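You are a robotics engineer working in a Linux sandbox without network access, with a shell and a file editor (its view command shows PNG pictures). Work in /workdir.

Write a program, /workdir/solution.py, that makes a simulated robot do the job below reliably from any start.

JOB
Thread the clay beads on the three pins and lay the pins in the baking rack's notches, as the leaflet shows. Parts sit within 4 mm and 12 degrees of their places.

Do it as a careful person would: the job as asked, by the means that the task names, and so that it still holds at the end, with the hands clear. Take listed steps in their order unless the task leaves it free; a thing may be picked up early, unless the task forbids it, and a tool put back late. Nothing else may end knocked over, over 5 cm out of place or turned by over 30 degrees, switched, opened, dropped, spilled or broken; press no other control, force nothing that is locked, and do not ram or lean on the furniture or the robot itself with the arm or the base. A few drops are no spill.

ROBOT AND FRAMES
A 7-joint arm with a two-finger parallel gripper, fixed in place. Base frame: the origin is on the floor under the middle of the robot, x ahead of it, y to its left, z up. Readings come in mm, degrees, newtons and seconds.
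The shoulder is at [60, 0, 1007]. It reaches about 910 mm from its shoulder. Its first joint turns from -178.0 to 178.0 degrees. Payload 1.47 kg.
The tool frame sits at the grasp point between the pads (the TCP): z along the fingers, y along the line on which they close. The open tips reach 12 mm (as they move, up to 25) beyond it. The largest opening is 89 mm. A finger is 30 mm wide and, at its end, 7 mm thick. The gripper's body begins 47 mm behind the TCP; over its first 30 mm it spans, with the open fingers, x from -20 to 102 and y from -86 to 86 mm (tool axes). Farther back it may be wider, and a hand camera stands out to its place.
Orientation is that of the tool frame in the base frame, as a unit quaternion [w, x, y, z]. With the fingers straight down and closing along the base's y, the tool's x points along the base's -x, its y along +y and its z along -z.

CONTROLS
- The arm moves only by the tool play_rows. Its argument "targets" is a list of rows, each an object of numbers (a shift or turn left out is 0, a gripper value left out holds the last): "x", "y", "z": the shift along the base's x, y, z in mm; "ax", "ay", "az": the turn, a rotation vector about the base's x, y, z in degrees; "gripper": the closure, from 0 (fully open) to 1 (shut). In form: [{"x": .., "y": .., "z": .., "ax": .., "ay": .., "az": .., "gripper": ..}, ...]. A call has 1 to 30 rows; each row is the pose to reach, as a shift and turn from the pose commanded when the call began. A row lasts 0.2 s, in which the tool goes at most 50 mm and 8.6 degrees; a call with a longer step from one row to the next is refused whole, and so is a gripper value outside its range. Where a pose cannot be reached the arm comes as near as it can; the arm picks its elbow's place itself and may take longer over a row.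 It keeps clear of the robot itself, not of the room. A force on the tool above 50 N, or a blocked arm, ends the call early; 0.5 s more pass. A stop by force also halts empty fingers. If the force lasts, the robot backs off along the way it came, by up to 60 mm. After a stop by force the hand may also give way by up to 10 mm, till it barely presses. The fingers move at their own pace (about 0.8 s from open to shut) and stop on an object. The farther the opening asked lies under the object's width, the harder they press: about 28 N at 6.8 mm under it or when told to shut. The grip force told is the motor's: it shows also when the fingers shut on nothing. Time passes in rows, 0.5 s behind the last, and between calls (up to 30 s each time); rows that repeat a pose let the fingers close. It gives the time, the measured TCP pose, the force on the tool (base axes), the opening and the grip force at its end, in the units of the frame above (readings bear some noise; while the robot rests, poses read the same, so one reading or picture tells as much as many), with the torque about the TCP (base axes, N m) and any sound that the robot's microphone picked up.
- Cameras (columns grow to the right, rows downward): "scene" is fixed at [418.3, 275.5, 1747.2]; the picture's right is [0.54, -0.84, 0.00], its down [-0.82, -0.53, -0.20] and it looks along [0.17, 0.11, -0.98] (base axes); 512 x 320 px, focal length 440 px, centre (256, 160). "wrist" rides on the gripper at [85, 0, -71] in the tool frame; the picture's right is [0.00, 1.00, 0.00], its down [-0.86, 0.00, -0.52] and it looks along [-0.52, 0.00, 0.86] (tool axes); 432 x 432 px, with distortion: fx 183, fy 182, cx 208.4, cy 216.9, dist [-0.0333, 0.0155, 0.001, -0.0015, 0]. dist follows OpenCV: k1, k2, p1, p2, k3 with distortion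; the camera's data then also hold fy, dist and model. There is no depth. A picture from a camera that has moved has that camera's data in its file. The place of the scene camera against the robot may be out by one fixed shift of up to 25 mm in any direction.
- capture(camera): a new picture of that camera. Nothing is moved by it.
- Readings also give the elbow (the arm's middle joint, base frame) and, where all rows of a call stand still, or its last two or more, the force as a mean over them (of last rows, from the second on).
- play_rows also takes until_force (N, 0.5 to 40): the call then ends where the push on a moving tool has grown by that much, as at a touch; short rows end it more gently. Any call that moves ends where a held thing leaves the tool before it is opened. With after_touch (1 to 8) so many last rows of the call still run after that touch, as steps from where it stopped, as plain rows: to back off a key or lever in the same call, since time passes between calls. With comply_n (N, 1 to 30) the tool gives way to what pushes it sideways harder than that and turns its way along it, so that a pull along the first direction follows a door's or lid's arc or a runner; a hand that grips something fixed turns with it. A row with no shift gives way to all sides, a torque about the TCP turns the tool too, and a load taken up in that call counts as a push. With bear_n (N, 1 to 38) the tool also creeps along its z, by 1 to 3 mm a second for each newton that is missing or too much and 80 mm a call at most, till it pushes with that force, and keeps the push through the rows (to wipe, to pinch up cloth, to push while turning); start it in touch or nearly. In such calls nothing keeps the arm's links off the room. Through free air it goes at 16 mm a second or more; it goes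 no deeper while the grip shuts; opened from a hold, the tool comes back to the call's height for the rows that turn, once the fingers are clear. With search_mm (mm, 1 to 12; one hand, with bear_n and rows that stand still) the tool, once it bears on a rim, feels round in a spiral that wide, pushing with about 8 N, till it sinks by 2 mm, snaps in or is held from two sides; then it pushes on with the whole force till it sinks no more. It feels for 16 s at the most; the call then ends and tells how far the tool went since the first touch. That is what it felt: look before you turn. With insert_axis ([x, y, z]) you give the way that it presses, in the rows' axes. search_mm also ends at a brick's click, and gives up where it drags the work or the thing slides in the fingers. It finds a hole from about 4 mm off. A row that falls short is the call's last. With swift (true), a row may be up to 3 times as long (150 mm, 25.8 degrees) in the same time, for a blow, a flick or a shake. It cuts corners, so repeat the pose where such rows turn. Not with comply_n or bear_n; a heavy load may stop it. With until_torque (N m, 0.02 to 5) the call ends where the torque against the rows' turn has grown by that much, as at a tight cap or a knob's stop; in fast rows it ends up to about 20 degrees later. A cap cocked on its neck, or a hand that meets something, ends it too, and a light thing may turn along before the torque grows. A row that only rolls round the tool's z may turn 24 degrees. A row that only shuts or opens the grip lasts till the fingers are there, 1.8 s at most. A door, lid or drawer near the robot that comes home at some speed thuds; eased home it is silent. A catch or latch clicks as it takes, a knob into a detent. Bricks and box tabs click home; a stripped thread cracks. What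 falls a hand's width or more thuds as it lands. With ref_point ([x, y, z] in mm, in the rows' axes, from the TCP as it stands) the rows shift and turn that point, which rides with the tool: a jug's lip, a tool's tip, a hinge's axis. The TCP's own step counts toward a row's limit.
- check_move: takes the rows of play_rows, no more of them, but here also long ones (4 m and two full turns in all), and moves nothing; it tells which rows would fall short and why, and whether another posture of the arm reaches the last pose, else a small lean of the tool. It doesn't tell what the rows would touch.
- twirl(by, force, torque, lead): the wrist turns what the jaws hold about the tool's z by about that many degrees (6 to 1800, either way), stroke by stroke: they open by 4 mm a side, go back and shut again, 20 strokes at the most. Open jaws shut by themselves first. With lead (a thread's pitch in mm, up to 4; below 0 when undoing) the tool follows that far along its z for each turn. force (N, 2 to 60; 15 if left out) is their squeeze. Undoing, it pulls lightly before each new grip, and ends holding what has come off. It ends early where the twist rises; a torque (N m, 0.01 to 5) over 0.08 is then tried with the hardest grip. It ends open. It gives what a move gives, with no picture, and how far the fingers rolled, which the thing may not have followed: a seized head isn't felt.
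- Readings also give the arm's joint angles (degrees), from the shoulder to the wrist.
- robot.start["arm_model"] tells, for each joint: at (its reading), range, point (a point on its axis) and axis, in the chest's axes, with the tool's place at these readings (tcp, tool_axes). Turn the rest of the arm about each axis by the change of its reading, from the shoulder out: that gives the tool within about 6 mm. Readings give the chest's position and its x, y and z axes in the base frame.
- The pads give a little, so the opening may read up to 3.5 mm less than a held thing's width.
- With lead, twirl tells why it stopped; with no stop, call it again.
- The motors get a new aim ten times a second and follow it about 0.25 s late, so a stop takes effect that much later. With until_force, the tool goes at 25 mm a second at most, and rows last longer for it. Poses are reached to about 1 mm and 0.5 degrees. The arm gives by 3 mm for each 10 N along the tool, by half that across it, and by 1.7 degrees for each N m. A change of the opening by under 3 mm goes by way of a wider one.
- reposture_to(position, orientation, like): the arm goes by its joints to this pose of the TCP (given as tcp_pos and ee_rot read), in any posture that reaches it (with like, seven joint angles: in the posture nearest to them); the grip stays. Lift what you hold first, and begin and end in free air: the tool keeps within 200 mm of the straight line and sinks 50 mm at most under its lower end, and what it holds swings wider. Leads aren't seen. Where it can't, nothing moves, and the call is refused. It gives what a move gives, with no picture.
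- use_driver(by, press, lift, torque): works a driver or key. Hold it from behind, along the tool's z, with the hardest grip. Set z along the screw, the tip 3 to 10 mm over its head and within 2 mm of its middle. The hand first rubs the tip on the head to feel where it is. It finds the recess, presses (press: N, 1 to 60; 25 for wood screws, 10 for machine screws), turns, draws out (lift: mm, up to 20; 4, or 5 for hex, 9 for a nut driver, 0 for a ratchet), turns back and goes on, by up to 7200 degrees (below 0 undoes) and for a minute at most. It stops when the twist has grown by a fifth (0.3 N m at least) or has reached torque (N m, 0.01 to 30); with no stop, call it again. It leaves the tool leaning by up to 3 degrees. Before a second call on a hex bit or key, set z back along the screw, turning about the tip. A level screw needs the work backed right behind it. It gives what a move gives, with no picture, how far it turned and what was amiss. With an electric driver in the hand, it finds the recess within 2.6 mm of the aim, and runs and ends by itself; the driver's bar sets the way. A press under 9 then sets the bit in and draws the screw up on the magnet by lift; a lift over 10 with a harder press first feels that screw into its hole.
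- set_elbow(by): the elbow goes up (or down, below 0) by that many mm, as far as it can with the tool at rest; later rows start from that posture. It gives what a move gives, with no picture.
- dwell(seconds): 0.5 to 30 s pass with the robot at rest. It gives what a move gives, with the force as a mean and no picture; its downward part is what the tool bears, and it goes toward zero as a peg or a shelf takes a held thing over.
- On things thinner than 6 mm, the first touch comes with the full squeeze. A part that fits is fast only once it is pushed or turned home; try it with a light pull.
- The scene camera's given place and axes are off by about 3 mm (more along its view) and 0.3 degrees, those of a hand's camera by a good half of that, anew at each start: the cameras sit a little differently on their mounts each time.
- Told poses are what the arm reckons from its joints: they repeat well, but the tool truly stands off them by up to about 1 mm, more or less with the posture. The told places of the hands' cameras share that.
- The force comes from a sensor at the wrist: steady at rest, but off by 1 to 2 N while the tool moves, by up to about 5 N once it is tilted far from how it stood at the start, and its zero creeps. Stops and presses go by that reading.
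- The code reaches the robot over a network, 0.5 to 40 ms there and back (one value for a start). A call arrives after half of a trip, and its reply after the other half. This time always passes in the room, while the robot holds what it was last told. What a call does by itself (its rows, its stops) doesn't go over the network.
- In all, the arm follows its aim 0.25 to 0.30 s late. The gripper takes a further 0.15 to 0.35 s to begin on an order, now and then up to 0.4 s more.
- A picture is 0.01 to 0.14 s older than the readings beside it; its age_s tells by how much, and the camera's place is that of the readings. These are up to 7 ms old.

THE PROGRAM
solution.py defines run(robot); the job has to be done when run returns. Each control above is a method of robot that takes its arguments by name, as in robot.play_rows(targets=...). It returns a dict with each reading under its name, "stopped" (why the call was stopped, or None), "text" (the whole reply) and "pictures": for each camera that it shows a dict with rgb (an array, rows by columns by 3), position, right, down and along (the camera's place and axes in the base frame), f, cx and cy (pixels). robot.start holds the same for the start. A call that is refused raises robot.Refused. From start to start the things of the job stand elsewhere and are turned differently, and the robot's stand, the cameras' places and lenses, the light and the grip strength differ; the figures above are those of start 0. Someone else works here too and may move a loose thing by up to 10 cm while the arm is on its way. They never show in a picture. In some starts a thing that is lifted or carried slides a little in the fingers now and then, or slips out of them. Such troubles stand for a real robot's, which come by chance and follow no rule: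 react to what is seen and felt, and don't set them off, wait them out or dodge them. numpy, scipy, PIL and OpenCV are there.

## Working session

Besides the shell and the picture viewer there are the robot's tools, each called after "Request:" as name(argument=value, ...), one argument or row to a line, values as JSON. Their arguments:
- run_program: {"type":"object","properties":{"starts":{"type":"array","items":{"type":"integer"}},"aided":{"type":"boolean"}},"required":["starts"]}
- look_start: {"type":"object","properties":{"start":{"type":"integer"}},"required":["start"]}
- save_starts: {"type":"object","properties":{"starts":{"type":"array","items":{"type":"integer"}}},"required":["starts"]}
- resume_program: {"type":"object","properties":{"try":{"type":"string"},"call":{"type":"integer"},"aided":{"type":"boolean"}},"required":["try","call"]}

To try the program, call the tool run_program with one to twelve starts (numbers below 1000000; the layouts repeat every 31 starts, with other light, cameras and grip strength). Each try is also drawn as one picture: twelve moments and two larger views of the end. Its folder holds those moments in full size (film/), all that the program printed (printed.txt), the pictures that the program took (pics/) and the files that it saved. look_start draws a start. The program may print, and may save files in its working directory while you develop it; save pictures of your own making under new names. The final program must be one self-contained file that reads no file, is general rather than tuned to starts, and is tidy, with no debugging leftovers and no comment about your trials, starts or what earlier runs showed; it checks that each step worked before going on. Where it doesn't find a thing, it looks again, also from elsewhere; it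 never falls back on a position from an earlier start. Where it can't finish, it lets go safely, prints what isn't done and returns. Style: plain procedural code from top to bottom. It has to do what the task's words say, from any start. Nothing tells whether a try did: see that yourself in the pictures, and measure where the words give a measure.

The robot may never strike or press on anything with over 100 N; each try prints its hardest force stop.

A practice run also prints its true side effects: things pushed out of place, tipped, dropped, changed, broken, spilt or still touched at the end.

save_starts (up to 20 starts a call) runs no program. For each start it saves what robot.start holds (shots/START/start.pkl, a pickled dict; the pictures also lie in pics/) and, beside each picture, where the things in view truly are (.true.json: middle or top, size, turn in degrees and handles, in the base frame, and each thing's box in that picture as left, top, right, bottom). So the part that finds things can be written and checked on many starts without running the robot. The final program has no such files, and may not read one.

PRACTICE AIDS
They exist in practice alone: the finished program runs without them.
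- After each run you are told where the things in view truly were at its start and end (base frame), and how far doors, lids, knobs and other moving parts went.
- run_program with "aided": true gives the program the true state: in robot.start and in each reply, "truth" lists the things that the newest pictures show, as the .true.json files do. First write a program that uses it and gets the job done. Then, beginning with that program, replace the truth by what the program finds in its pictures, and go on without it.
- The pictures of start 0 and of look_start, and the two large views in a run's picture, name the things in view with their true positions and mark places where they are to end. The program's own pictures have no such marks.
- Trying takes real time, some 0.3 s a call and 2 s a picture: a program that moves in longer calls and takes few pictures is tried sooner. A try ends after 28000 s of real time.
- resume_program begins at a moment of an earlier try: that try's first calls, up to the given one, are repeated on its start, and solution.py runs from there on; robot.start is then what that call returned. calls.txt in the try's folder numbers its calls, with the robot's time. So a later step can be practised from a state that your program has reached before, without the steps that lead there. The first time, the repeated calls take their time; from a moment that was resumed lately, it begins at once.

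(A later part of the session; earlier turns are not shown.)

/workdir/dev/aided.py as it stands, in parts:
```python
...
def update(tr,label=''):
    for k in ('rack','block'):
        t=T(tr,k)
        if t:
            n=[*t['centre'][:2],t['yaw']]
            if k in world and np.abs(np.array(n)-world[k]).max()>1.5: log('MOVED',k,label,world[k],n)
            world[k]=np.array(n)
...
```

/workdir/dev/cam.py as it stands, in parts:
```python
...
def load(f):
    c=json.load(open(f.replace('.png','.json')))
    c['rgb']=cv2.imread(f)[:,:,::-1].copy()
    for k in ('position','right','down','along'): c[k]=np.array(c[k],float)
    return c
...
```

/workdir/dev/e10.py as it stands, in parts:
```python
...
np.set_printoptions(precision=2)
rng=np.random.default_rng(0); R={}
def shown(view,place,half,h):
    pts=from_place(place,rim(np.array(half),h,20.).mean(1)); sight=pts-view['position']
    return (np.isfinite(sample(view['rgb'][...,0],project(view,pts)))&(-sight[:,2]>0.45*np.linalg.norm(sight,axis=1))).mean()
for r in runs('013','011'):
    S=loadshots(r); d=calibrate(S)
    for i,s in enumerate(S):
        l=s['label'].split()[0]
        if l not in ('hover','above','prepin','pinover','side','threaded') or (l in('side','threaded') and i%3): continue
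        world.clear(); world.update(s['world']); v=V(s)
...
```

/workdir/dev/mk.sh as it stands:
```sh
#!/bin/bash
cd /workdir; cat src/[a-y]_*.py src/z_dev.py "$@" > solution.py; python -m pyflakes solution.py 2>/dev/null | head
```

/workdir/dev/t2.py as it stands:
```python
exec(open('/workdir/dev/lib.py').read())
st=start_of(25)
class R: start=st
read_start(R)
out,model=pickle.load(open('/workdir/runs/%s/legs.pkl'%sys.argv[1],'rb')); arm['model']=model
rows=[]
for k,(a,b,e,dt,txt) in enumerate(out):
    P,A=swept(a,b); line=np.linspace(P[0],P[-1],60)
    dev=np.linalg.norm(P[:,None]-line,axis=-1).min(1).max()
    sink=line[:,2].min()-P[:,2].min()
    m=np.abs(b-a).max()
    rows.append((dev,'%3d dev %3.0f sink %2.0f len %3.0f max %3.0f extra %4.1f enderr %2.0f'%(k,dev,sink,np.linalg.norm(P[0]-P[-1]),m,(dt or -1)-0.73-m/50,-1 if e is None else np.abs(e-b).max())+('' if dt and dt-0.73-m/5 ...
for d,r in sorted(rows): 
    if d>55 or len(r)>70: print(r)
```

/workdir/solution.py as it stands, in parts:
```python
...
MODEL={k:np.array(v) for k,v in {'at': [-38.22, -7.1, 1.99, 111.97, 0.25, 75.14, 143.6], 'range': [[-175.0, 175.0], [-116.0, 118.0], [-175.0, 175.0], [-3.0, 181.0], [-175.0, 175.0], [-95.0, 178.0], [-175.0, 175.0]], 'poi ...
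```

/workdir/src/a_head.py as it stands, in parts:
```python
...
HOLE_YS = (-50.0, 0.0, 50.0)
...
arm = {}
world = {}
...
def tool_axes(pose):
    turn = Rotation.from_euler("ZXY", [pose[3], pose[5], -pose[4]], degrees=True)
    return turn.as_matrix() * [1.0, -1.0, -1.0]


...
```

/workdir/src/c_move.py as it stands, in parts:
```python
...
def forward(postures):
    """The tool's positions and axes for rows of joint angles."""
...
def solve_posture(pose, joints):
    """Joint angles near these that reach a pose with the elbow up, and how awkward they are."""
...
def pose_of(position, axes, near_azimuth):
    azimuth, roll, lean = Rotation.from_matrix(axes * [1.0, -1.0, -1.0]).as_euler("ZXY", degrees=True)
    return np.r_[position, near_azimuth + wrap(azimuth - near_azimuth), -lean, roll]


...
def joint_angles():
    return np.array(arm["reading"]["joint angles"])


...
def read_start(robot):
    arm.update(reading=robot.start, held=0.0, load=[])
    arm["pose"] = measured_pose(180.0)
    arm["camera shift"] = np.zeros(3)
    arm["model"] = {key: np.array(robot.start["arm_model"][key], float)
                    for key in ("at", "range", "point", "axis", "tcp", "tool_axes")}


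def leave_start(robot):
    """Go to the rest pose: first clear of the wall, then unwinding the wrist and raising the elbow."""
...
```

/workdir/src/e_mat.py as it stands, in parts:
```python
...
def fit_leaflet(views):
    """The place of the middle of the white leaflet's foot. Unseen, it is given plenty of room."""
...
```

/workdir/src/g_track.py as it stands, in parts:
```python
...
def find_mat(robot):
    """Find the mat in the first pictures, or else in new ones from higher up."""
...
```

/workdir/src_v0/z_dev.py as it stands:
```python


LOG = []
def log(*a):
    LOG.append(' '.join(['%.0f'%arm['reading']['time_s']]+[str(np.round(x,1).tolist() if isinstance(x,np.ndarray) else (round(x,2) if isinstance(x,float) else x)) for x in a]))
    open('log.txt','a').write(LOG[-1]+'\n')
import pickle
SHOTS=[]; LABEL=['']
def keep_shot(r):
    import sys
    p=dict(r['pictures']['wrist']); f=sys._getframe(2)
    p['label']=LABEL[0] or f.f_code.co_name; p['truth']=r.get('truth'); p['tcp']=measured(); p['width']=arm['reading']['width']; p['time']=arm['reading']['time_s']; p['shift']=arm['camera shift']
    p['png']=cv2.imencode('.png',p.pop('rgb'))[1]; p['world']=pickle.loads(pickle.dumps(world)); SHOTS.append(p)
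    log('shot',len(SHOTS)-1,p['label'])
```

```bash
cd /workdir && python3 dev/t2.py 023_start25
```

```text
110 dev   8 sink  0 len 180 max  86 extra -3.4 enderr -1 [100, 29, 1, 97, 1, 43, -6] [121, 22, 1, 100, -13, 56, 80] it found no way there; nothing
 87 dev   9 sink  0 len 183 max  22 extra  0.8 enderr  1 [84, 27, 0, 117, -109, -46, 53] [106, 30, 0, 104, -114, -43, 68] 
122 dev   9 sink  0 len 169 max  64 extra -3.0 enderr -1 [112, 4, 2, 120, -4, 45, 15] [124, -7, 1, 142, 12, 37, -49] it found no way there; nothing
118 dev  12 sink  0 len 217 max  73 extra -3.2 enderr -1 [98, 34, 4, 93, 9, 48, -61] [122, 12, 1, 116, -3, 41, 12] it found no way there; nothing
  6 dev  13 sink  0 len 213 max  33 extra  0.8 enderr  3 [84, 5, 6, 110, -1, 45, 1] [93, 6, 0, 137, 10, 28, -32] 
  4 dev  14 sink  0 len 248 max  31 extra -2.4 enderr -1 [84, 5, 6, 110, -1, 45, 1] [115, 5, 0, 110, 0, 45, 0] it found no way there; nothing
  0 dev  14 sink  0 len 212 max  28 extra  0.8 enderr  9 [-19, -23, 0, 136, 0, 37, 0] [0, 5, 0, 110, 0, 45, 0] 
128 dev  18 sink  0 len 222 max  48 extra -2.7 enderr -1 [111, -12, 8, 147, 4, 33, -9] [125, 27, 1, 99, 1, 42, -8] it found no way there; nothing
 66 dev  18 sink  0 len 258 max  35 extra -2.4 enderr -1 [96, 3, 6, 125, -14, 49, 77] [130, 4, 1, 131, -13, 38, 56] it found no way there; nothing
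102 dev  21 sink  0 len 259 max  82 extra -3.4 enderr -1 [87, 10, 8, 128, 80, 25, -108] [123, 17, 1, 112, 6, 41, -26] it found no way there; nothing
 98 dev  21 sink  0 len 271 max  92 extra -3.6 enderr -1 [87, 10, 8, 128, 80, 25, -108] [123, 24, 1, 98, 3, 47, -16] it found no way there; nothing
100 dev  27 sink  0 len 322 max 158 extra -4.9 enderr -1 [87, 10, 8, 128, 80, 25, -108] [131, 24, 1, 94, -10, 55, 50] it found no way there; nothing
 18 dev  63 sink  0 len 227 max  65 extra -3.0 enderr -1 [114, 24, 0, 128, 60, -24, -36] [123, 12, 1, 122, -5, 35, 19] it found no way there; nothing
 99 dev  66 sink  3 len 215 max  85 extra -3.4 enderr -1 [87, 10, 8, 128, 80, 25, -108] [144, 37, 2, 99, 123, -60, -53] it found no way there; nothing
129 dev  70 sink  0 len 134 max  74 extra -3.2 enderr -1 [111, -12, 8, 147, 4, 33, -9] [128, 9, 1, 135, 79, -23, -53] it found no way there; nothing
 61 dev  71 sink  0 len 137 max  76 extra -0.0 enderr  2
119 dev  71 sink  0 len  78 max  77 extra -3.3 enderr -1 [98, 34, 4, 93, 9, 48, -61] [119, 24, 1, 126, 78, -29, -44] it found no way there; nothing
 19 dev  72 sink  0 len  91 max 134 extra  0.9 enderr  1 [114, 24, 0, 128, 60, -24, -36] [101, 20, 0, 113, -74, 13, 87] 
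109 dev  74 sink  0 len 120 max  71 extra -3.2 enderr -1 [100, 29, 1, 97, 1, 43, -6] [128, 29, 1, 119, 72, -25, -45] it found no way there; nothing
 70 dev  74 sink  0 len 157 max 100 extra -0.0 enderr  4
 71 dev  75 sink  0 len 137 max  90 extra -3.5 enderr -1 [109, 9, 5, 116, -1, 44, 0] [132, -3, 1, 151, 89, -33, -48] it found no way there; nothing
 47 dev  75 sink  0 len 188 max  89 extra -3.5 enderr -1 [104, 36, 3, 106, -95, -28, 61] [124, 14, 1, 114, -54, 62, 116] it found no way there; nothing
127 dev  77 sink  0 len 117 max  86 extra -3.4 enderr -1 [111, -12, 8, 147, 4, 33, -9] [131, -1, 1, 152, 90, -36, -43] it found no way there; nothing
113 dev  77 sink  0 len 179 max 111 extra -0.1 enderr  1
 65 dev  78 sink  3 len 235 max 129 extra -4.3 enderr -1 [96, 3, 6, 125, -14, 49, 77] [147, 3, 1, 143, 83, -27, -51] it found no way there; nothing
 93 dev  79 sink  0 len 228 max  93 extra -3.6 enderr -1 [90, -10, 1, 152, -97, -32, 60] [135, 29, 1, 94, -53, 61, 110] it found no way there; nothing
 36 dev  82 sink  0 len 128 max  96 extra  0.1 enderr  2
115 dev  84 sink  0 len 239 max  83 extra  0.0 enderr  1
 37 dev  85 sink  1 len 115 max  75 extra -0.0 enderr  4
 35 dev  86 sink  0 len 166 max  93 extra  0.0 enderr  1
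123 dev  86 sink  0 len 109 max  84 extra  0.2 enderr  1
 55 dev  86 sink  0 len 231 max  83 extra -3.4 enderr -1 [86, 2, 10, 122, 12, 53, -76] [149, 5, 1, 144, 81, -29, -46] it found no way there; nothing
 62 dev  87 sink  4 len 125 max  73 extra -3.2 enderr -1 [100, 15, 4, 141, -68, -29, 33] [134, 25, 1, 103, -11, 44, 47] it found no way there; nothing
 92 dev  89 sink  0 len 141 max  82 extra -3.4 enderr -1 [90, -10, 1, 152, -97, -32, 60] [117, 13, 1, 121, -15, 41, 75] it found no way there; nothing
 39 dev  91 sink  0 len 100 max 138 extra -4.5 enderr -1 [79, 13, 5, 141, -62, -26, 32] [131, 8, 1, 139, 76, -26, -47] it found no way there; nothing
 43 dev  94 sink  0 len 167 max  85 extra  0.1 enderr  1
 91 dev  95 sink  0 len 195 max  97 extra  0.1 enderr  0
 23 dev  95 sink  0 len 139 max  91 extra -3.5 enderr -1 [88, 41, -2, 84, -121, -48, 80] [124, 4, 1, 135, -70, 43, 119] it found no way there; nothing
 38 dev  95 sink  1 len 278 max  81 extra -3.3 enderr -1 [79, 13, 5, 141, -62, -26, 32] [129, 29, 1, 90, -11, 55, 56] it found no way there; nothing
103 dev  96 sink  0 len 215 max  86 extra -0.1 enderr  4
 30 dev  96 sink  0 len 159 max  80 extra -3.3 enderr -1 [75, 19, 4, 139, -85, -37, 31] [120, 18, 1, 119, -4, 32, 14] it found no way there; nothing
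 95 dev  97 sink  0 len 277 max 117 extra -0.1 enderr  9
108 dev  97 sink  0 len 218 max 105 extra -0.0 enderr  0
 33 dev  98 sink  0 len 105 max  91 extra  0.0 enderr  2
 13 dev  98 sink  0 len 122 max 108 extra  0.0 enderr  0
101 dev  98 sink  0 len 345 max  71 extra -3.1 enderr -1 [87, 10, 8, 128, 80, 25, -108] [147, 41, 2, 80, 123, -46, -88] it found no way there; nothing
 40 dev  98 sink  0 len 127 max  86 extra -0.1 enderr  3
117 dev  99 sink  0 len 242 max  68 extra -3.1 enderr -1 [98, 34, 4, 93, 9, 48, -61] [136, -8, 2, 156, 62, -20, -42] it found no way there; nothing
 27 dev  99 sink  0 len  60 max  82 extra  0.0 enderr  3
 34 dev 100 sink  0 len 140 max  96 extra  0.0 enderr  2
121 dev 100 sink  0 len 113 max  98 extra -3.7 enderr -1 [112, 4, 2, 120, -4, 45, 15] [124, 21, 1, 126, 94, -36, -51] it found no way there; nothing
 48 dev 101 sink  0 len 240 max  86 extra  0.2 enderr  2
 69 dev 102 sink  0 len 129 max 110 extra  0.8 enderr  3 [107, -2, 2, 137, 10, 36, -40] [97, -4, 1, 145, -100, -35, 60] 
 78 dev 105 sink  0 len 276 max 128 extra  0.3 enderr  3 [99, 18, 3, 120, -127, -60, 50] [115, 28, 1, 91, 1, 49, -7] 
107 dev 106 sink  0 len 233 max 108 extra  0.1 enderr  2
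 15 dev 108 sink  0 len  93 max 152 extra -4.8 enderr -1 [82, 13, 0, 132, -114, -50, 47] [120, 2, 1, 150, 38, -20, -24] it found no way there; nothing
 28 dev 108 sink  0 len 162 max 117 extra  0.3 enderr  9 [76, 24, 3, 127, -87, -33, 42] [112, 7, 1, 115, 12, 54, -74] 
 46 dev 109 sink  0 len 172 max  87 extra -3.5 enderr -1 [104, 36, 3, 106, -95, -28, 61] [113, 4, 1, 125, -8, 42, 34] it found no way there; nothing
 53 dev 109 sink  0 len 286 max  97 extra  0.0 enderr  1
  7 dev 110 sink  0 len 172 max 106 extra -3.9 enderr -1 [90, 6, 3, 137, 10, 28, -32] [136, 18, -2, 116, 116, -44, -68] it found no way there; nothing
  9 dev 110 sink  0 len 172 max 106 extra -3.9 enderr -1 [90, 6, 3, 137, 10, 28, -32] [136, 18, -2, 116, 116, -44, -68] it found no way there; nothing
 58 dev 113 sink  0 len 187 max  96 extra -0.1 enderr  2
 77 dev 114 sink  0 len 283 max 116 extra  0.2 enderr  3
 83 dev 115 sink  0 len  57 max 129 extra -4.3 enderr -1 [84, 27, 0, 117, -109, -46, 53] [119, 1, 1, 163, 19, -29, -8] it found no way there; nothing
 75 dev 115 sink  0 len 174 max 148 extra  0.0 enderr  1
 44 dev 118 sink  0 len 248 max 153 extra  0.0 enderr  7
 59 dev 119 sink  0 len 253 max 111 extra  0.2 enderr  3
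111 dev 122 sink  0 len 229 max 123 extra -4.2 enderr -1 [100, 29, 1, 97, 1, 43, -6] [129, 21, 2, 122, 123, -58, -45] it found no way there; nothing
 12 dev 122 sink  0 len 166 max 102 extra  0.0 enderr  1
 80 dev 125 sink  1 len 276 max 107 extra -3.9 enderr -1 [81, -6, -2, 158, -77, -31, 39] [131, 17, 2, 112, 13, 46, -67] it found no way there; nothing
106 dev 127 sink  0 len 181 max 125 extra -0.0 enderr  3
 57 dev 128 sink  0 len  74 max 118 extra  0.9 enderr  2 [107, -8, 5, 141, 13, 39, -53] [74, 14, 1, 137, -105, -44, 42] 
 89 dev 136 sink 27 len 253 max 184 extra  1.6 enderr  4 [105, 30, 1, 104, -115, -43, 69] [91, 33, 1, 97, 56, 56, -115] 
 84 dev 137 sink  0 len 178 max 108 extra -3.9 enderr -1 [84, 27, 0, 117, -109, -46, 53] [126, 20, 1, 116, -2, 33, 4] it found no way there; nothing
 29 dev 138 sink  0 len 134 max 105 extra  0.2 enderr  4
124 dev 139 sink  0 len 237 max  80 extra -3.3 enderr -1 [86, -5, 2, 153, -87, -32, 48] [135, 18, 1, 104, -7, 48, 29] it found no way there; nothing
 16 dev 141 sink  0 len 200 max 108 extra -3.9 enderr -1 [82, 13, 0, 132, -114, -50, 47] [119, 22, 1, 100, -6, 48, 23] it found no way there; nothing
 79 dev 142 sink  0 len 248 max  80 extra -0.0 enderr  3
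 11 dev 147 sink  0 len 279 max 116 extra  0.1 enderr  1
 14 dev 147 sink  0 len  67 max 114 extra -4.0 enderr -1 [82, 13, 0, 132, -114, -50, 47] [117, -5, 1, 133, 1, 41, -2] it found no way there; nothing
105 dev 149 sink  0 len  66 max 106 extra  0.0 enderr  1
114 dev 150 sink  0 len 291 max 118 extra -4.1 enderr -1 [84, 40, -1, 91, -114, -39, 76] [126, 12, 1, 115, 5, 43, -23] it found no way there; nothing
 45 dev 151 sink  0 len 312 max 146 extra -0.1 enderr  2
 22 dev 152 sink  0 len 186 max 107 extra -3.9 enderr -1 [88, 41, -2, 84, -121, -48, 80] [123, 5, 1, 121, -13, 51, 78] it found no way there; nothing
 17 dev 152 sink  0 len 208 max 173 extra  0.1 enderr  0
 85 dev 153 sink  0 len 146 max 146 extra -4.7 enderr -1 [84, 27, 0, 117, -109, -46, 53] [139, -2, 2, 164, 37, -29, -15] it found no way there; nothing
 82 dev 155 sink  0 len 172 max 118 extra -4.1 enderr -1 [84, 27, 0, 117, -109, -46, 53] [125, 5, 1, 122, 9, 45, -40] it found no way there; nothing
 50 dev 157 sink  0 len 133 max 136 extra -4.5 enderr -1 [106, 29, 2, 106, -127, -61, 55] [122, 18, 1, 106, 10, 49, -51] it found no way there; nothing
 21 dev 159 sink  0 len  65 max 112 extra  0.3 enderr  2 [103, 31, 2, 98, -10, 41, 36] [87, 41, -1, 83, -122, -48, 81] 
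 24 dev 159 sink  0 len  76 max 132 extra  0.3 enderr  4 [88, 41, -2, 84, -121, -48, 80] [101, 14, 1, 117, 11, 41, -51] 
 94 dev 160 sink  0 len 269 max  95 extra -3.6 enderr -1 [90, -10, 1, 152, -97, -32, 60] [130, 32, 1, 92, -2, 45, 6] it found no way there; nothing
 51 dev 164 sink  0 len  57 max 151 extra -4.8 enderr -1 [106, 29, 2, 106, -127, -61, 55] [140, -5, 2, 168, 25, -29, -10] it found no way there; nothing
 60 dev 166 sink  0 len 142 max 111 extra  0.7 enderr  2 [97, 32, 3, 110, -123, -56, 48] [112, 0, 1, 128, -13, 46, 63] 
 41 dev 166 sink  0 len 200 max  95 extra -3.6 enderr -1 [94, 31, 4, 87, 8, 56, -53] [137, 17, 2, 126, 103, -39, -56] it found no way there; nothing
 88 dev 169 sink  0 len  62 max 124 extra -4.2 enderr -1 [105, 30, 1, 104, -115, -43, 69] [129, 24, 1, 102, 9, 46, -45] it found no way there; nothing
  5 dev 169 sink  0 len 217 max 117 extra -4.1 enderr -1 [84, 5, 6, 110, -1, 45, 1] [136, 18, -2, 116, 116, -44, -68] it found no way there; nothing
 52 dev 170 sink  0 len  64 max 111 extra -4.0 enderr -1 [106, 29, 2, 106, -127, -61, 55] [133, 12, 1, 121, -15, 44, 81] it found no way there; nothing
 73 dev 179 sink  0 len  74 max 116 extra  0.0 enderr  1
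 49 dev 181 sink  0 len 310 max 116 extra  0.1 enderr  1
 86 dev 184 sink  0 len 234 max 133 extra -4.4 enderr -1 [84, 27, 0, 117, -109, -46, 53] [128, 20, 1, 102, 12, 56, -80] it found no way there; nothing
 64 dev 185 sink  0 len 121 max 113 extra  0.5 enderr  5 [86, 35, 0, 103, -126, -61, 49] [101, 3, 1, 125, -14, 49, 78] 
104 dev 200 sink  0 len 251 max 142 extra  0.8 enderr  1 [136, 52, 6, 75, 121, -62, -64] [99, -2, 1, 139, -16, 40, 79] 
 25 dev 203 sink  0 len 207 max 117 extra -4.1 enderr -1 [96, 14, 6, 118, 10, 41, -50] [147, 41, 2, 86, 127, -64, -63] it found no way there; nothing
 74 dev 204 sink  0 len 146 max 137 extra -4.5 enderr -1 [81, 28, 1, 113, -126, -60, 46] [114, 11, 1, 110, 11, 54, -63] it found no way there; nothing
 68 dev 208 sink  0 len 151 max 135 extra -0.0 enderr  1
 67 dev 212 sink  0 len 254 max 111 extra  0.7 enderr  0 [96, 3, 6, 125, -14, 49, 77] [104, 41, 0, 93, -125, -60, 56] 
 96 dev 243 sink  0 len 215 max 138 extra  0.7 enderr  6 [84, 67, -10, 36, -124, -79, 82] [109, 2, 1, 140, 14, 30, -51] 
```

```bash
cd /workdir && cat > dev/x_leg2.py <<'E'

import pickle
def log(*a): pass
def keep_shot(r): pass
def run(robot):
    arm.update(reading=robot.start, held=0.0, load=[])
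    arm["model"]=pickle.load(open('/workdir/runs/022_start25/legs.pkl','rb'))[1] if False else MODEL
    def go(b,goal=None):
        a=joint_angles()
        if goal is None:
            P,t=forward(b[None]); goal=pose_of(P[0],t.as_matrix()[0],0)
        x,y,z,w=Rotation.from_matrix(tool_axes(goal)).as_quat()
        t0=robot.dwell(seconds=0.5)['time_s']
        try: r=robot.reposture_to(position=goal[:3].tolist(),like=b.tolist(),orientation=[float(v) for v in (w,x,y,z)])
        except robot.Refused as e:
            print('refused',np.round(a),np.round(b),e); return
        arm['reading']=r
        print(np.round(a),np.round(b),np.round(joint_angles()),'extra %.1f'%(r['time_s']-t0-0.73-np.abs(b-a).max()/50),r['stopped'])
        return r
    A=np.array([21,18,-2,116,116,-44,-68.]); B=np.array([-22,6,0,137,10,28,-32.])
    r=go(B,np.array([497.0, -168.9, 838.4, 1.8, 11.0, 0.0]))
    print(r['text'])
E
python3 - <<'E' >> dev/x_leg2.py
import pickle
m=pickle.load(open('/workdir/runs/022_start25/legs.pkl','rb'))[1]
print('MODEL={k:np.array(v) for k,v in %r.items()}'%{k:v.tolist() for k,v in m.items()})
E
dev/mk.sh dev/x_leg2.py
```

```text
(no output)
```

Request:
resume_program(
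  try="021_start25",
  call=324,
  aided=true,
)

```text
start 25: the program ran to its end; ended at 461 s after 2 calls; force stops 0; side effects: none; picture: runs/024_start25/film.png
truly, at the start (base frame, mm): steel baking rack middle [624.0, -226.0, 763.0], turned -84.0 degrees; baking pin middle [477.0, -84.0, 818.0], turned -67.0 degrees; red clay bead middle [641.0, -47.0, 750.0], turned 42.0 degrees; white clay bead middle [474.0, -237.0, 750.0], turned 59.0 degrees; red clay bead middle [737.0, -8.0, 750.0], turned 68.0 degrees; baking pin middle [523.0, -65.0, 818.0], turned -67.0 degrees; blue clay bead middle [662.0, -480.0, 750.0], turned -154.0 degrees; yellow clay bead middle [577.0, -359.0, 750.0], turned 155.0 degrees; green clay bead middle [623.0, -319.0, 750.0], turned -174.0 degrees; baking pin middle [569.0, -45.0, 818.0], turned -67.0 degrees; orange clay bead middle [489.0, -367.0, 750.0], turned -147.0 degrees; purple clay bead middle [418.0, -407.0, 750.0], turned -105.0 degrees; white clay bead middle [654.0, -93.0, 750.0], turned 46.0 degrees; drilled pin block middle [523.0, -65.0, 754.0], turned -67.0 degrees
truly, at the end (base frame, mm): steel baking rack middle [624.0, -226.0, 763.0], turned -84.0 degrees; baking pin middle [672.0, -209.0, 774.0], turned -174.0 degrees; red clay bead middle [569.0, -44.0, 809.0], turned 81.0 degrees; white clay bead middle [569.0, -44.0, 829.0], turned 43.0 degrees; red clay bead middle [569.0, -44.0, 849.0], turned 33.0 degrees; baking pin middle [622.0, -214.0, 774.0], turned -174.0 degrees; blue clay bead middle [621.0, -205.0, 773.0], turned -174.0 degrees; yellow clay bead middle [624.0, -230.0, 773.0], turned 6.0 degrees; green clay bead middle [626.0, -250.0, 773.0], turned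 6.0 degrees; baking pin middle [568.0, -44.0, 818.0], turned -58.0 degrees; orange clay bead middle [671.0, -200.0, 773.0], turned -174.0 degrees; purple clay bead middle [673.0, -224.0, 773.0], turned -174.0 degrees; white clay bead middle [675.0, -244.0, 773.0], turned -174.0 degrees; drilled pin block middle [522.0, -64.0, 754.0], turned -67.0 degrees; medium red clay log middle [625.0, 158.0, 760.0], turned 40.0 degrees; bead leaflet middle [880.0, -202.0, 873.0], turned -91.0 degrees
[ 21.  18.  -2. 116. 116. -44. -68.] [-22.   6.   0. 137.  10.  28. -32.] [-21.   6.  -1. 137.  10.  28. -32.] extra 0.1 None
time_s: 461.3
tcp_pos: [496.7, -169.6, 838.3]
ee_rot: [-0.001, 0.995, 0.016, 0.096]
contact_force: [0.3, -0.9, 0.6]
wrist_torque: [0.13, 0.07, 0.04]
width: 37.7
gripper_force: 0.0
joint angles: [-21.3, 5.8, -0.9, 136.8, 9.8, 27.6, -32.2]
elbow: [136.1, -30.1, 1293.1]
chest position: [-0.0, -0.1, 1006.9]
chest axes: [[1.0, -0.0001, 0.0], [0.0001, 1.0, 0.0], [0.0, 0.0, 1.0]]
```

```bash
cd /workdir && python3 - <<'E'
s=open('dev/x_leg2.py').read()
s=s.replace("""    r=go(B,np.array([497.0, -168.9, 838.4, 1.8, 11.0, 0.0]))
    print(r['text'])
""","""    rng=np.random.default_rng(0)
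    for k in range(25):
        g=np.array([497.0, -168.9, 838.4, 1.8, 11.0, 0.0])+rng.normal(size=6)*[1,1,0,.3,0,0]
        r=go(solve_posture(g,B)[0],g)
        if r and r['stopped']: break
        g=np.array([564.2, -40.3, 931.3, -45.1, 45.0, 0.0])+rng.normal(size=6)*[1,1,0,.3,0,0]
        r=go(solve_posture(g,A)[0],g)
        if r and r['stopped']: break
""").replace("print(np.round(a),np.round(b),np.round(joint_angles()),'extra","print(int(b[4]),int(np.abs(joint_angles()-b).max()),'extra").replace(",r['stopped'])\n        return r",",r['stopped'] or '',end='; ')\n        return r")
open('dev/x_leg2.py','w').write(s)
E
dev/mk.sh dev/x_leg2.py
```

```text
(no output)
```

Request:
resume_program(
  try="021_start25",
  call=324,
  aided=true,
)

```text
start 25: the program ran to its end; ended at 484 s after 14 calls; force stops 1, the hardest at 88 N; side effects: bead pin is still touched; picture: runs/025_start25/film.png
truly, at the start (base frame, mm): steel baking rack middle [624.0, -226.0, 763.0], turned -84.0 degrees; baking pin middle [477.0, -84.0, 818.0], turned -67.0 degrees; red clay bead middle [641.0, -47.0, 750.0], turned 42.0 degrees; white clay bead middle [474.0, -237.0, 750.0], turned 59.0 degrees; red clay bead middle [737.0, -8.0, 750.0], turned 68.0 degrees; baking pin middle [523.0, -65.0, 818.0], turned -67.0 degrees; blue clay bead middle [662.0, -480.0, 750.0], turned -154.0 degrees; yellow clay bead middle [577.0, -359.0, 750.0], turned 155.0 degrees; green clay bead middle [623.0, -319.0, 750.0], turned -174.0 degrees; baking pin middle [569.0, -45.0, 818.0], turned -67.0 degrees; orange clay bead middle [489.0, -367.0, 750.0], turned -147.0 degrees; purple clay bead middle [418.0, -407.0, 750.0], turned -105.0 degrees; white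 clay bead middle [654.0, -93.0, 750.0], turned 46.0 degrees; drilled pin block middle [523.0, -65.0, 754.0], turned -67.0 degrees
truly, at the end (base frame, mm): steel baking rack middle [624.0, -226.0, 763.0], turned -84.0 degrees; baking pin middle [672.0, -209.0, 774.0], turned -174.0 degrees; red clay bead middle [567.0, -43.0, 809.0], turned 95.0 degrees; white clay bead middle [567.0, -44.0, 828.0], turned 53.0 degrees; red clay bead middle [566.0, -45.0, 848.0], turned 58.0 degrees; baking pin middle [622.0, -214.0, 774.0], turned -174.0 degrees; blue clay bead middle [621.0, -205.0, 773.0], turned -174.0 degrees; yellow clay bead middle [624.0, -230.0, 773.0], turned 6.0 degrees; green clay bead middle [626.0, -250.0, 773.0], turned 6.0 degrees; baking pin middle [568.0, -43.0, 818.0], turned -44.0 degrees; orange clay bead middle [671.0, -200.0, 773.0], turned -174.0 degrees; purple clay bead middle [673.0, -224.0, 773.0], turned -174.0 degrees; white clay bead middle [675.0, -244.0, 773.0], turned -174.0 degrees; drilled pin block middle [524.0, -61.0, 754.0], turned -64.0 degrees; medium red clay log middle [625.0, 158.0, 760.0], turned 40.0 degrees; dark green clay log middle [541.0, 209.0, 760.0], turned -110.0 degrees
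9 2 extra 0.1 ; 114 2 extra 0.4 ; 9 1 extra 0.2 ; 114 2 extra -0.0 ; 9 1 extra -0.0 ; 114 1 extra -0.0 ; 9 70 extra -1.1 the force on the tool passed its limit at 88 N (the readings are from after the stop); the commanded pose is now the measured one;
```

```bash
cd /workdir; ls runs/025_start25/film; cat runs/025_start25/calls.txt | tail -5; cat runs/025_start25/printed.txt | tail -3 | cut -c1-600
```

```text
00_456s.png
01_456s.png
02_456s.png
03_481s.png
04_481s.png
05_481s.png
06_481s.png
07_481s.png
08_481s.png
09_484s.png
10_484s.png
11_484s.png
334 477.2 s reposture_to
335 478.2 s dwell
336 481.0 s reposture_to
337 482.0 s dwell
338 483.7 s reposture_to
9 2 extra 0.1 ; 114 2 extra 0.4 ; 9 1 extra 0.2 ; 114 2 extra -0.0 ; 9 1 extra -0.0 ; 114 1 extra -0.0 ; 9 70 extra -1.1 the force on the tool passed its limit at 88 N (the readings are from after the stop); the commanded pose is now the measured one; 
```

View /workdir/runs/025_start25/film.png

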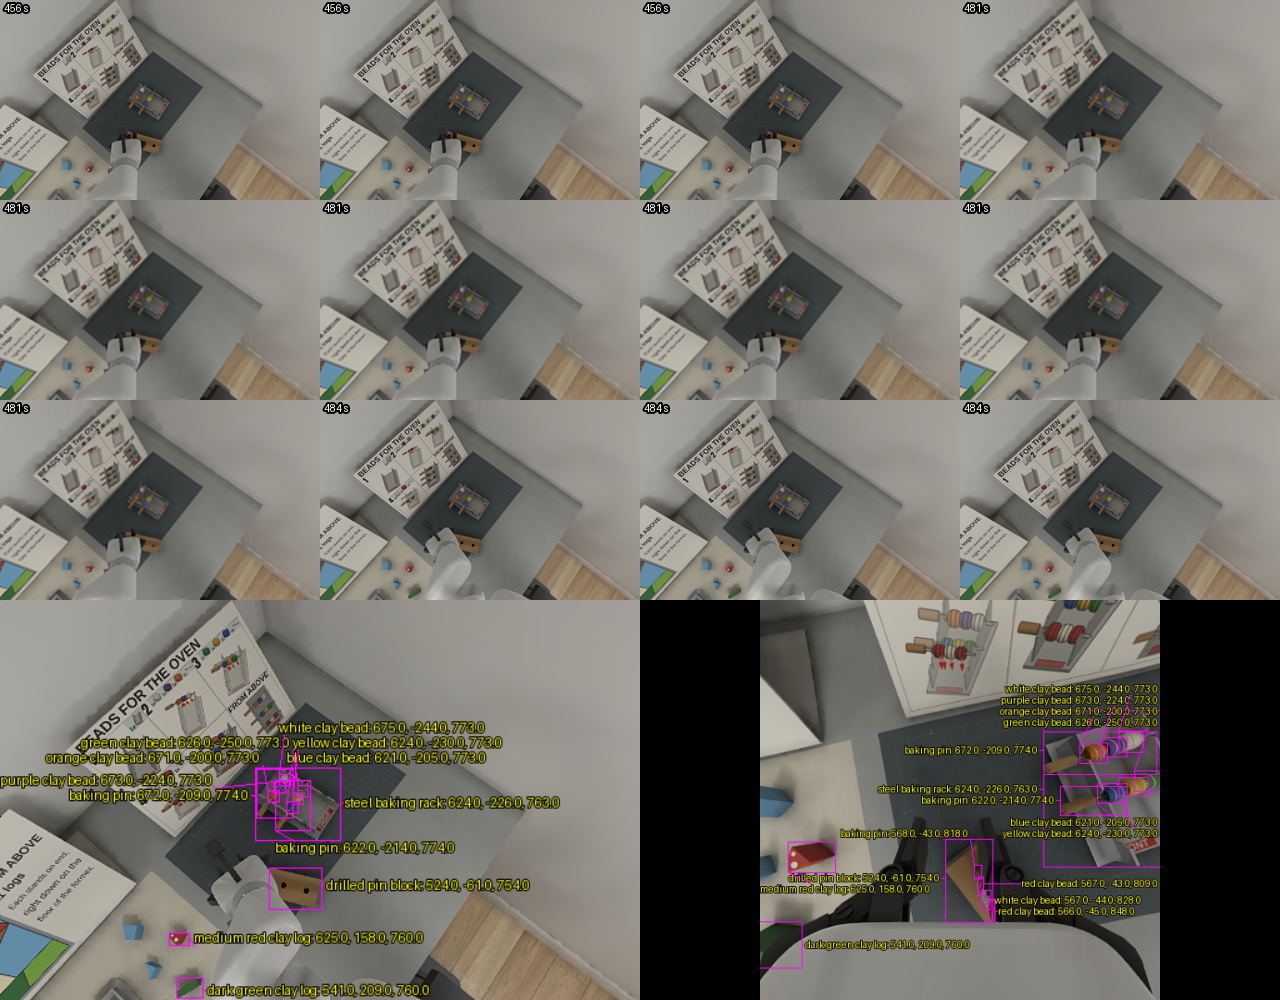

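```bash
cd /workdir && cat > dev/x_leg3.py <<'E'

import pickle
def log(*a): pass
def keep_shot(r): pass
def run(robot):
    read_start(robot); world.clear(); world.update(beads=[], laid=[], standing={hole: [] for hole in HOLE_YS})
    find_mat(robot); world["leaflet"] = fit_leaflet([]); leave_start(robot)
    rng=np.random.default_rng(1); out=[]
    def go(b,noise=1):
        a=joint_angles()
        P,t=forward(b[None]); goal=pose_of(P[0],t.as_matrix()[0],0)+rng.normal(size=6)*[1,1,0,.3,0,0]*noise
        b=solve_posture(goal,b)[0]
        x,y,z,w=Rotation.from_matrix(tool_axes(goal)).as_quat()
        t0=robot.dwell(seconds=0.5)['time_s']
        try: r=robot.reposture_to(position=goal[:3].tolist(),like=b.tolist(),orientation=[float(v) for v in (w,x,y,z)])
        except robot.Refused as e:
            out.append((a,b,None,None,str(e))); return
        arm['reading']=r; arm['pose']=goal
        out.append((a,b,joint_angles(),r['time_s']-t0,r['text']))
    for j1 in (0,30,60): go(np.array([j1,15,0,95,0,45,0.]))
    sh=np.array([78,0,0,0,0,0,0.])
    for k in range(40):
        go(np.array([21,18,-2,116,116,-44,-68.])+sh); go(np.array([-22,6,0,137,10,28,-32.])+sh)
        if arm['reading']['stopped']: break
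    pickle.dump((out,arm['model']),open('legs.pkl','wb'))
E
dev/mk.sh dev/x_leg3.py; cat > dev/t3.py <<'E'
import pickle,sys,numpy as np
out,model=pickle.load(open('/workdir/runs/%s/legs.pkl'%sys.argv[1],'rb'))
n=0
for k,(a,b,e,dt,txt) in enumerate(out):
    x=(dt or -1)-0.73-np.abs(b-a).max()/50
    if e is None or abs(x)>0.3 or np.abs(e-b).max()>8: print(k,np.round(a).astype(int).tolist(),np.round(b).astype(int).tolist(),None if e is None else np.round(e).astype(int).tolist(),'extra %.1f'%x,'STOP' if 'limit' in txt else '')
    else: n+=1
print(n,'plain of',len(out))
E
```

```text
(no output)
```

Request:
run_program(
  starts=[25],
  aided=true,
)

```text
start 25: the program ran to its end; ended at 337 s after 170 calls; force stops 0; side effects: none; picture: runs/026_start25/film.png
truly, at the start (base frame, mm): steel baking rack middle [624.0, -226.0, 763.0], turned -84.0 degrees; baking pin middle [477.0, -84.0, 818.0], turned -67.0 degrees; red clay bead middle [641.0, -47.0, 750.0], turned 42.0 degrees; white clay bead middle [474.0, -237.0, 750.0], turned 59.0 degrees; red clay bead middle [737.0, -8.0, 750.0], turned 68.0 degrees; baking pin middle [523.0, -65.0, 818.0], turned -67.0 degrees; blue clay bead middle [662.0, -480.0, 750.0], turned -154.0 degrees; yellow clay bead middle [577.0, -359.0, 750.0], turned 155.0 degrees; green clay bead middle [623.0, -319.0, 750.0], turned -174.0 degrees; baking pin middle [569.0, -45.0, 818.0], turned -67.0 degrees; orange clay bead middle [489.0, -367.0, 750.0], turned -147.0 degrees; purple clay bead middle [418.0, -407.0, 750.0], turned -105.0 degrees; white clay bead middle [654.0, -93.0, 750.0], turned 46.0 degrees; drilled pin block middle [523.0, -65.0, 754.0], turned -67.0 degrees
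truly, at the end (base frame, mm): steel baking rack middle [624.0, -226.0, 763.0], turned -84.0 degrees; red clay bead middle [641.0, -47.0, 750.0], turned 42.0 degrees; white clay bead middle [474.0, -237.0, 750.0], turned 59.0 degrees; red clay bead middle [737.0, -8.0, 750.0], turned 68.0 degrees; blue clay bead middle [662.0, -480.0, 750.0], turned -154.0 degrees; yellow clay bead middle [577.0, -359.0, 750.0], turned 155.0 degrees; green clay bead middle [623.0, -319.0, 750.0], turned -174.0 degrees; baking pin middle [569.0, -45.0, 818.0], turned -67.0 degrees; orange clay bead middle [489.0, -367.0, 750.0], turned -147.0 degrees; purple clay bead middle [418.0, -407.0, 750.0], turned -105.0 degrees; white clay bead middle [654.0, -93.0, 750.0], turned 46.0 degrees; cream clay log middle [513.0, 381.0, 760.0], turned -120.0 degrees; small red clay log middle [512.0, 308.0, 760.0], turned -35.0 degrees; dark green clay log middle [541.0, 209.0, 760.0], turned -110.0 degrees; square cane former middle [617.0, 345.0, 756.0], turned -90.0 degrees; curved blue clay log middle [626.0, 236.0, 760.0], turned -165.0 degrees
```

```bash
cd /workdir && python3 dev/t3.py 026_start25
```

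```text
0 [-20, -23, 0, 136, 0, 37, 0] [0, 15, 0, 95, 0, 45, 1] [-1, 15, 2, 95, -1, 45, 1] extra 0.8 
3 [60, 15, 0, 95, 0, 45, 0] [96, 18, 1, 116, 115, -45, -67] [93, 18, 5, 116, 114, -46, -66] extra 0.8 
8 [94, 18, 4, 117, 114, -46, -66] [55, 6, 1, 137, 10, 28, -32] [59, 6, -3, 137, 10, 28, -32] extra 0.6 
10 [93, 18, 5, 117, 113, -45, -66] [55, 6, 1, 137, 10, 28, -31] [57, 6, -1, 137, 10, 28, -32] extra 0.3 
22 [93, 18, 5, 116, 114, -46, -66] [56, 6, 1, 137, 10, 28, -32] [56, 6, 0, 137, 10, 28, -32] extra 0.4 
29 [63, 6, -7, 137, 11, 28, -33] [96, 18, 1, 116, 115, -45, -67] [93, 18, 5, 116, 114, -46, -67] extra 0.7 
35 [59, 6, -3, 137, 11, 28, -33] [96, 18, 1, 116, 115, -45, -67] [93, 18, 5, 116, 114, -46, -67] extra 0.4 
38 [93, 18, 5, 116, 114, -46, -67] [56, 6, 1, 137, 10, 28, -32] [56, 6, 0, 138, 10, 28, -32] extra 0.4 
46 [93, 18, 5, 117, 113, -45, -67] [55, 6, 1, 137, 10, 28, -32] [58, 6, -2, 137, 11, 28, -33] extra 0.4 
57 [62, 6, -6, 137, 11, 28, -33] [96, 18, 1, 116, 115, -45, -67] [92, 18, 6, 117, 113, -46, -66] extra 1.1 
62 [93, 18, 5, 117, 113, -45, -66] [56, 6, 1, 137, 10, 28, -31] [59, 6, -3, 137, 10, 28, -32] extra 0.6 
65 [60, 6, -4, 137, 11, 28, -33] [96, 18, 1, 116, 115, -45, -67] [94, 18, 4, 116, 114, -45, -68] extra 0.5 
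67 [58, 6, -2, 137, 11, 28, -33] [96, 18, 1, 116, 115, -45, -68] [93, 18, 5, 116, 113, -46, -66] extra 0.5 
71 [56, 6, 0, 137, 10, 28, -32] [96, 18, 1, 116, 115, -45, -67] [92, 18, 5, 116, 114, -46, -67] extra 0.5 
75 [56, 6, 0, 137, 10, 28, -32] [96, 18, 1, 116, 115, -45, -67] [92, 18, 5, 116, 114, -46, -67] extra 0.7 
77 [59, 6, -3, 136, 11, 28, -33] [96, 18, 1, 116, 115, -45, -68] [93, 18, 5, 116, 114, -45, -66] extra 0.4 
82 [92, 18, 5, 116, 114, -46, -67] [55, 6, 1, 137, 10, 28, -32] [55, 6, 1, 137, 10, 28, -32] extra 0.4 
66 plain of 83
```

```bash
cd /workdir && python3 - <<'E'
s=open('dev/x_leg3.py').read()
s=s.replace("""        go(np.array([21,18,-2,116,116,-44,-68.])+sh); go(np.array([-22,6,0,137,10,28,-32.])+sh)
""","""        A=np.array([21,18,-2,116,116,-44,-68.])+sh; B=np.array([-22,6,0,137,10,28,-32.])+sh
        for s in (0,rng.uniform(.3,.45),rng.uniform(.8,.9),1,rng.uniform(.3,.45)): go(A+s*(B-A))
""")
open('dev/x_leg3.py','w').write(s)
E
dev/mk.sh dev/x_leg3.py
```

```text
(no output)
```

Request:
run_program(
  starts=[25],
  aided=true,
)

```text
start 25: the program ran to its end; ended at 556 s after 410 calls; force stops 0; side effects: none; picture: runs/027_start25/film.png
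truly, at the start (base frame, mm): steel baking rack middle [624.0, -226.0, 763.0], turned -84.0 degrees; baking pin middle [477.0, -84.0, 818.0], turned -67.0 degrees; red clay bead middle [641.0, -47.0, 750.0], turned 42.0 degrees; white clay bead middle [474.0, -237.0, 750.0], turned 59.0 degrees; red clay bead middle [737.0, -8.0, 750.0], turned 68.0 degrees; baking pin middle [523.0, -65.0, 818.0], turned -67.0 degrees; blue clay bead middle [662.0, -480.0, 750.0], turned -154.0 degrees; yellow clay bead middle [577.0, -359.0, 750.0], turned 155.0 degrees; green clay bead middle [623.0, -319.0, 750.0], turned -174.0 degrees; baking pin middle [569.0, -45.0, 818.0], turned -67.0 degrees; orange clay bead middle [489.0, -367.0, 750.0], turned -147.0 degrees; purple clay bead middle [418.0, -407.0, 750.0], turned -105.0 degrees; white clay bead middle [654.0, -93.0, 750.0], turned 46.0 degrees; drilled pin block middle [523.0, -65.0, 754.0], turned -67.0 degrees
truly, at the end (base frame, mm): steel baking rack middle [624.0, -226.0, 763.0], turned -84.0 degrees; red clay bead middle [641.0, -47.0, 750.0], turned 42.0 degrees; white clay bead middle [474.0, -237.0, 750.0], turned 59.0 degrees; red clay bead middle [737.0, -8.0, 750.0], turned 68.0 degrees; blue clay bead middle [662.0, -480.0, 750.0], turned -154.0 degrees; yellow clay bead middle [577.0, -359.0, 750.0], turned 155.0 degrees; green clay bead middle [623.0, -319.0, 750.0], turned -174.0 degrees; baking pin middle [569.0, -45.0, 818.0], turned -67.0 degrees; orange clay bead middle [489.0, -367.0, 750.0], turned -147.0 degrees; purple clay bead middle [418.0, -407.0, 750.0], turned -105.0 degrees; white clay bead middle [654.0, -93.0, 750.0], turned 46.0 degrees; brown clay log middle [546.0, 485.0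, 760.0], turned -78.0 degrees; cream clay log middle [513.0, 381.0, 760.0], turned -120.0 degrees; light green clay log middle [630.0, 455.0, 760.0], turned 10.0 degrees; square cane former middle [617.0, 345.0, 756.0], turned -90.0 degrees
```

```bash
cd /workdir && python3 dev/t3.py 027_start25
```

```text
0 [-19, -23, 0, 136, 0, 37, 0] [0, 15, 0, 95, 0, 45, 1] [-1, 15, 1, 95, -1, 45, 1] extra 0.9 
1 [-1, 15, 1, 95, -1, 45, 1] [30, 15, 0, 95, 0, 45, 0] [29, 15, 1, 95, -1, 45, 0] extra 0.9 
2 [29, 15, 1, 95, -1, 45, 0] [60, 15, 0, 95, 0, 45, 0] [60, 15, 0, 95, 0, 45, 0] extra 0.9 
4 [93, 18, 5, 116, 114, -46, -66] [83, 14, 0, 124, 79, -20, -55] [86, 14, -2, 123, 81, -20, -56] extra 0.9 
88 [83, 14, 0, 122, 82, -20, -57] [96, 18, 1, 116, 115, -45, -67] [95, 18, 3, 116, 115, -46, -67] extra 0.9 
89 [95, 18, 3, 116, 115, -46, -67] [81, 13, 0, 122, 82, -14, -63] [81, 14, 0, 122, 83, -14, -64] extra 0.9 
117 [61, 6, -5, 137, 11, 28, -33] [83, 14, 1, 122, 82, -21, -58] [82, 14, 1, 123, 80, -21, -56] extra 0.8 
131 [60, 8, 2, 133, 27, 17, -39] [55, 6, 1, 137, 10, 28, -32] [59, 6, -3, 137, 10, 28, -32] extra 0.8 
132 [59, 6, -3, 137, 10, 28, -32] [84, 15, 1, 122, 85, -22, -58] [84, 15, 0, 122, 84, -23, -58] extra 0.8 
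136 [64, 8, -2, 134, 25, 18, -38] [55, 6, 1, 137, 10, 28, -32] [62, 6, -6, 138, 12, 28, -33] extra 0.9 
152 [62, 6, -6, 138, 11, 28, -33] [84, 13, -5, 124, 76, -12, -57] [84, 13, -5, 125, 70, -12, -52] extra 0.8 
169 [91, 18, 7, 116, 113, -46, -66] [81, 13, -1, 126, 68, -13, -50] [79, 13, 1, 125, 72, -14, -54] extra 0.9 
172 [62, 6, -6, 137, 11, 28, -33] [82, 14, 0, 124, 77, -18, -55] [83, 14, -1, 123, 80, -18, -58] extra 0.9 
190 plain of 203
```

```bash
cd /workdir && for r in 019_start22 020_start14 020_start19; do echo == $r; grep -B4 -A1 SLIPPED runs/$r/log.txt | cut -c1-330; done; grep -l SLIPPED runs/0*/log.txt
```

```text
== 019_start22
139 reached [559.8, 63.0, 891.9, 7.2, 75.0, 0.0] 34.44
142 at [559.8, 63.0, 891.9, 7.2, 75.0, 0.0] [-0.3, 0.2, 0.6, 0.3, 0.0, -0.1] [8.0, 31.0, -1.0, 154.0, -0.0, -80.0, 0.0] [-0.3, 0.2, 0.3] 19.90 
144 grip 0.00 3.60 24.90 [-0.2, -0.1, 0.1]
146 at [549.9, 61.7, 966.9, 7.2, 75.0, 0.0] [-0.4, -0.0, 0.2, -0.3, 0.0, -0.1] [8.0, 11.0, -0.0, 160.0, 1.0, -66.0, -0.0] [-0.6, -0.1, 0.2] 0.00 
146 SLIPPED pin time_s: 145.6 | tcp_pos: [549.5, 61.7, 967.1] | ee_rot: [-0.036, 0.792, 0.048, 0.608] | contact_force: [-0.6, -0.1, 0.2] | wrist_torque: [0.0, 0.02, 0.0] | width: 0.0 | gripper_force: 22.9 | joint angles: [7.9, 11.0, -0.3, 160.4, 0.7, -66.4, -0.1] | elbow: [165.9, 13.9, 1285.0] | joints allow a turn about the too
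147 grip 38.00 38.00 0.10 [-0.5, 0.1, -0.1]
== 020_start14
333 reached [623.6, 46.6, 891.9, 4.7, 75.0, 0.0] 33.56
336 at [623.6, 46.6, 891.9, 4.7, 75.0, -0.0] [0.5, -0.4, -0.6, 0.1, -0.0, -0.1] [5.0, 34.0, -0.0, 142.0, -0.0, -71.0, 0.0] [0.6, 0.0, -0.3] 20.40 
338 grip 0.00 3.70 25.30 [0.6, -0.1, -0.3]
340 SHORT [613.7, 45.7, 966.9, 4.7, 75.0, 0.0] [-0.6, 0.3, -0.3, 0.1, -0.0, -0.1] [5.0, 18.0, -0.0, 148.0, -0.0, -61.0, 0.0] [0.7, 0.0, -0.3] 0.00 stopped in row 7: the held thing left the tool; the commande
340 SLIPPED pin time_s: 340.0 | tcp_pos: [613.1, 46.0, 966.6] | ee_rot: [-0.025, 0.793, 0.034, 0.608] | contact_force: [0.7, 0.0, -0.3] | wrist_torque: [-0.01, -0.05, -0.02] | width: 0.0 | gripper_force: 19.7 | joint angles: [5.2, 17.6, -0.5, 148.4, -0.1, -61.0, 0.1] | elbow: [198.1, 12.1, 1269.8] | joints allow a turn about the
341 grip 38.00 38.10 0.20 [0.6, -0.1, -0.2]
== 020_start19
157 reached [499.3, 70.9, 891.9, -6.2, 75.0, 0.0] 35.17
160 at [499.3, 70.9, 891.9, -6.2, 75.0, 0.0] [-0.0, -0.2, 0.2, -0.1, -0.1, -0.2] [31.0, 30.0, -4.0, 161.0, 32.0, -83.0, 8.0] [1.1, 0.7, 0.4] 19.60 
162 grip 0.00 3.60 25.20 [1.0, 0.4, 0.9]
164 SHORT [489.4, 72.0, 966.9, -6.2, 75.0, 0.0] [-1.0, 0.6, -0.8, 0.4, -0.1, -0.1] [34.0, 8.0, -3.0, 167.0, 38.0, -70.0, -3.0] [1.0, 0.5, 0.7] 0.00 stopped in row 7: the held thing left the tool; the commande
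164 SLIPPED pin time_s: 164.0 | tcp_pos: [488.4, 72.6, 966.1] | ee_rot: [0.032, 0.793, -0.04, 0.607] | contact_force: [1.0, 0.5, 0.7] | wrist_torque: [-0.02, 0.12, -0.09] | width: 0.0 | gripper_force: 23.0 | joint angles: [33.7, 7.7, -2.6, 166.8, 38.1, -70.3, -3.4] | elbow: [136.9, 49.0, 1289.9] | joints allow a turn about the t
166 grip 38.00 38.00 0.10 [1.1, 0.5, 0.6]
runs/019_start22/log.txt
runs/020_start14/log.txt
runs/020_start19/log.txt
```

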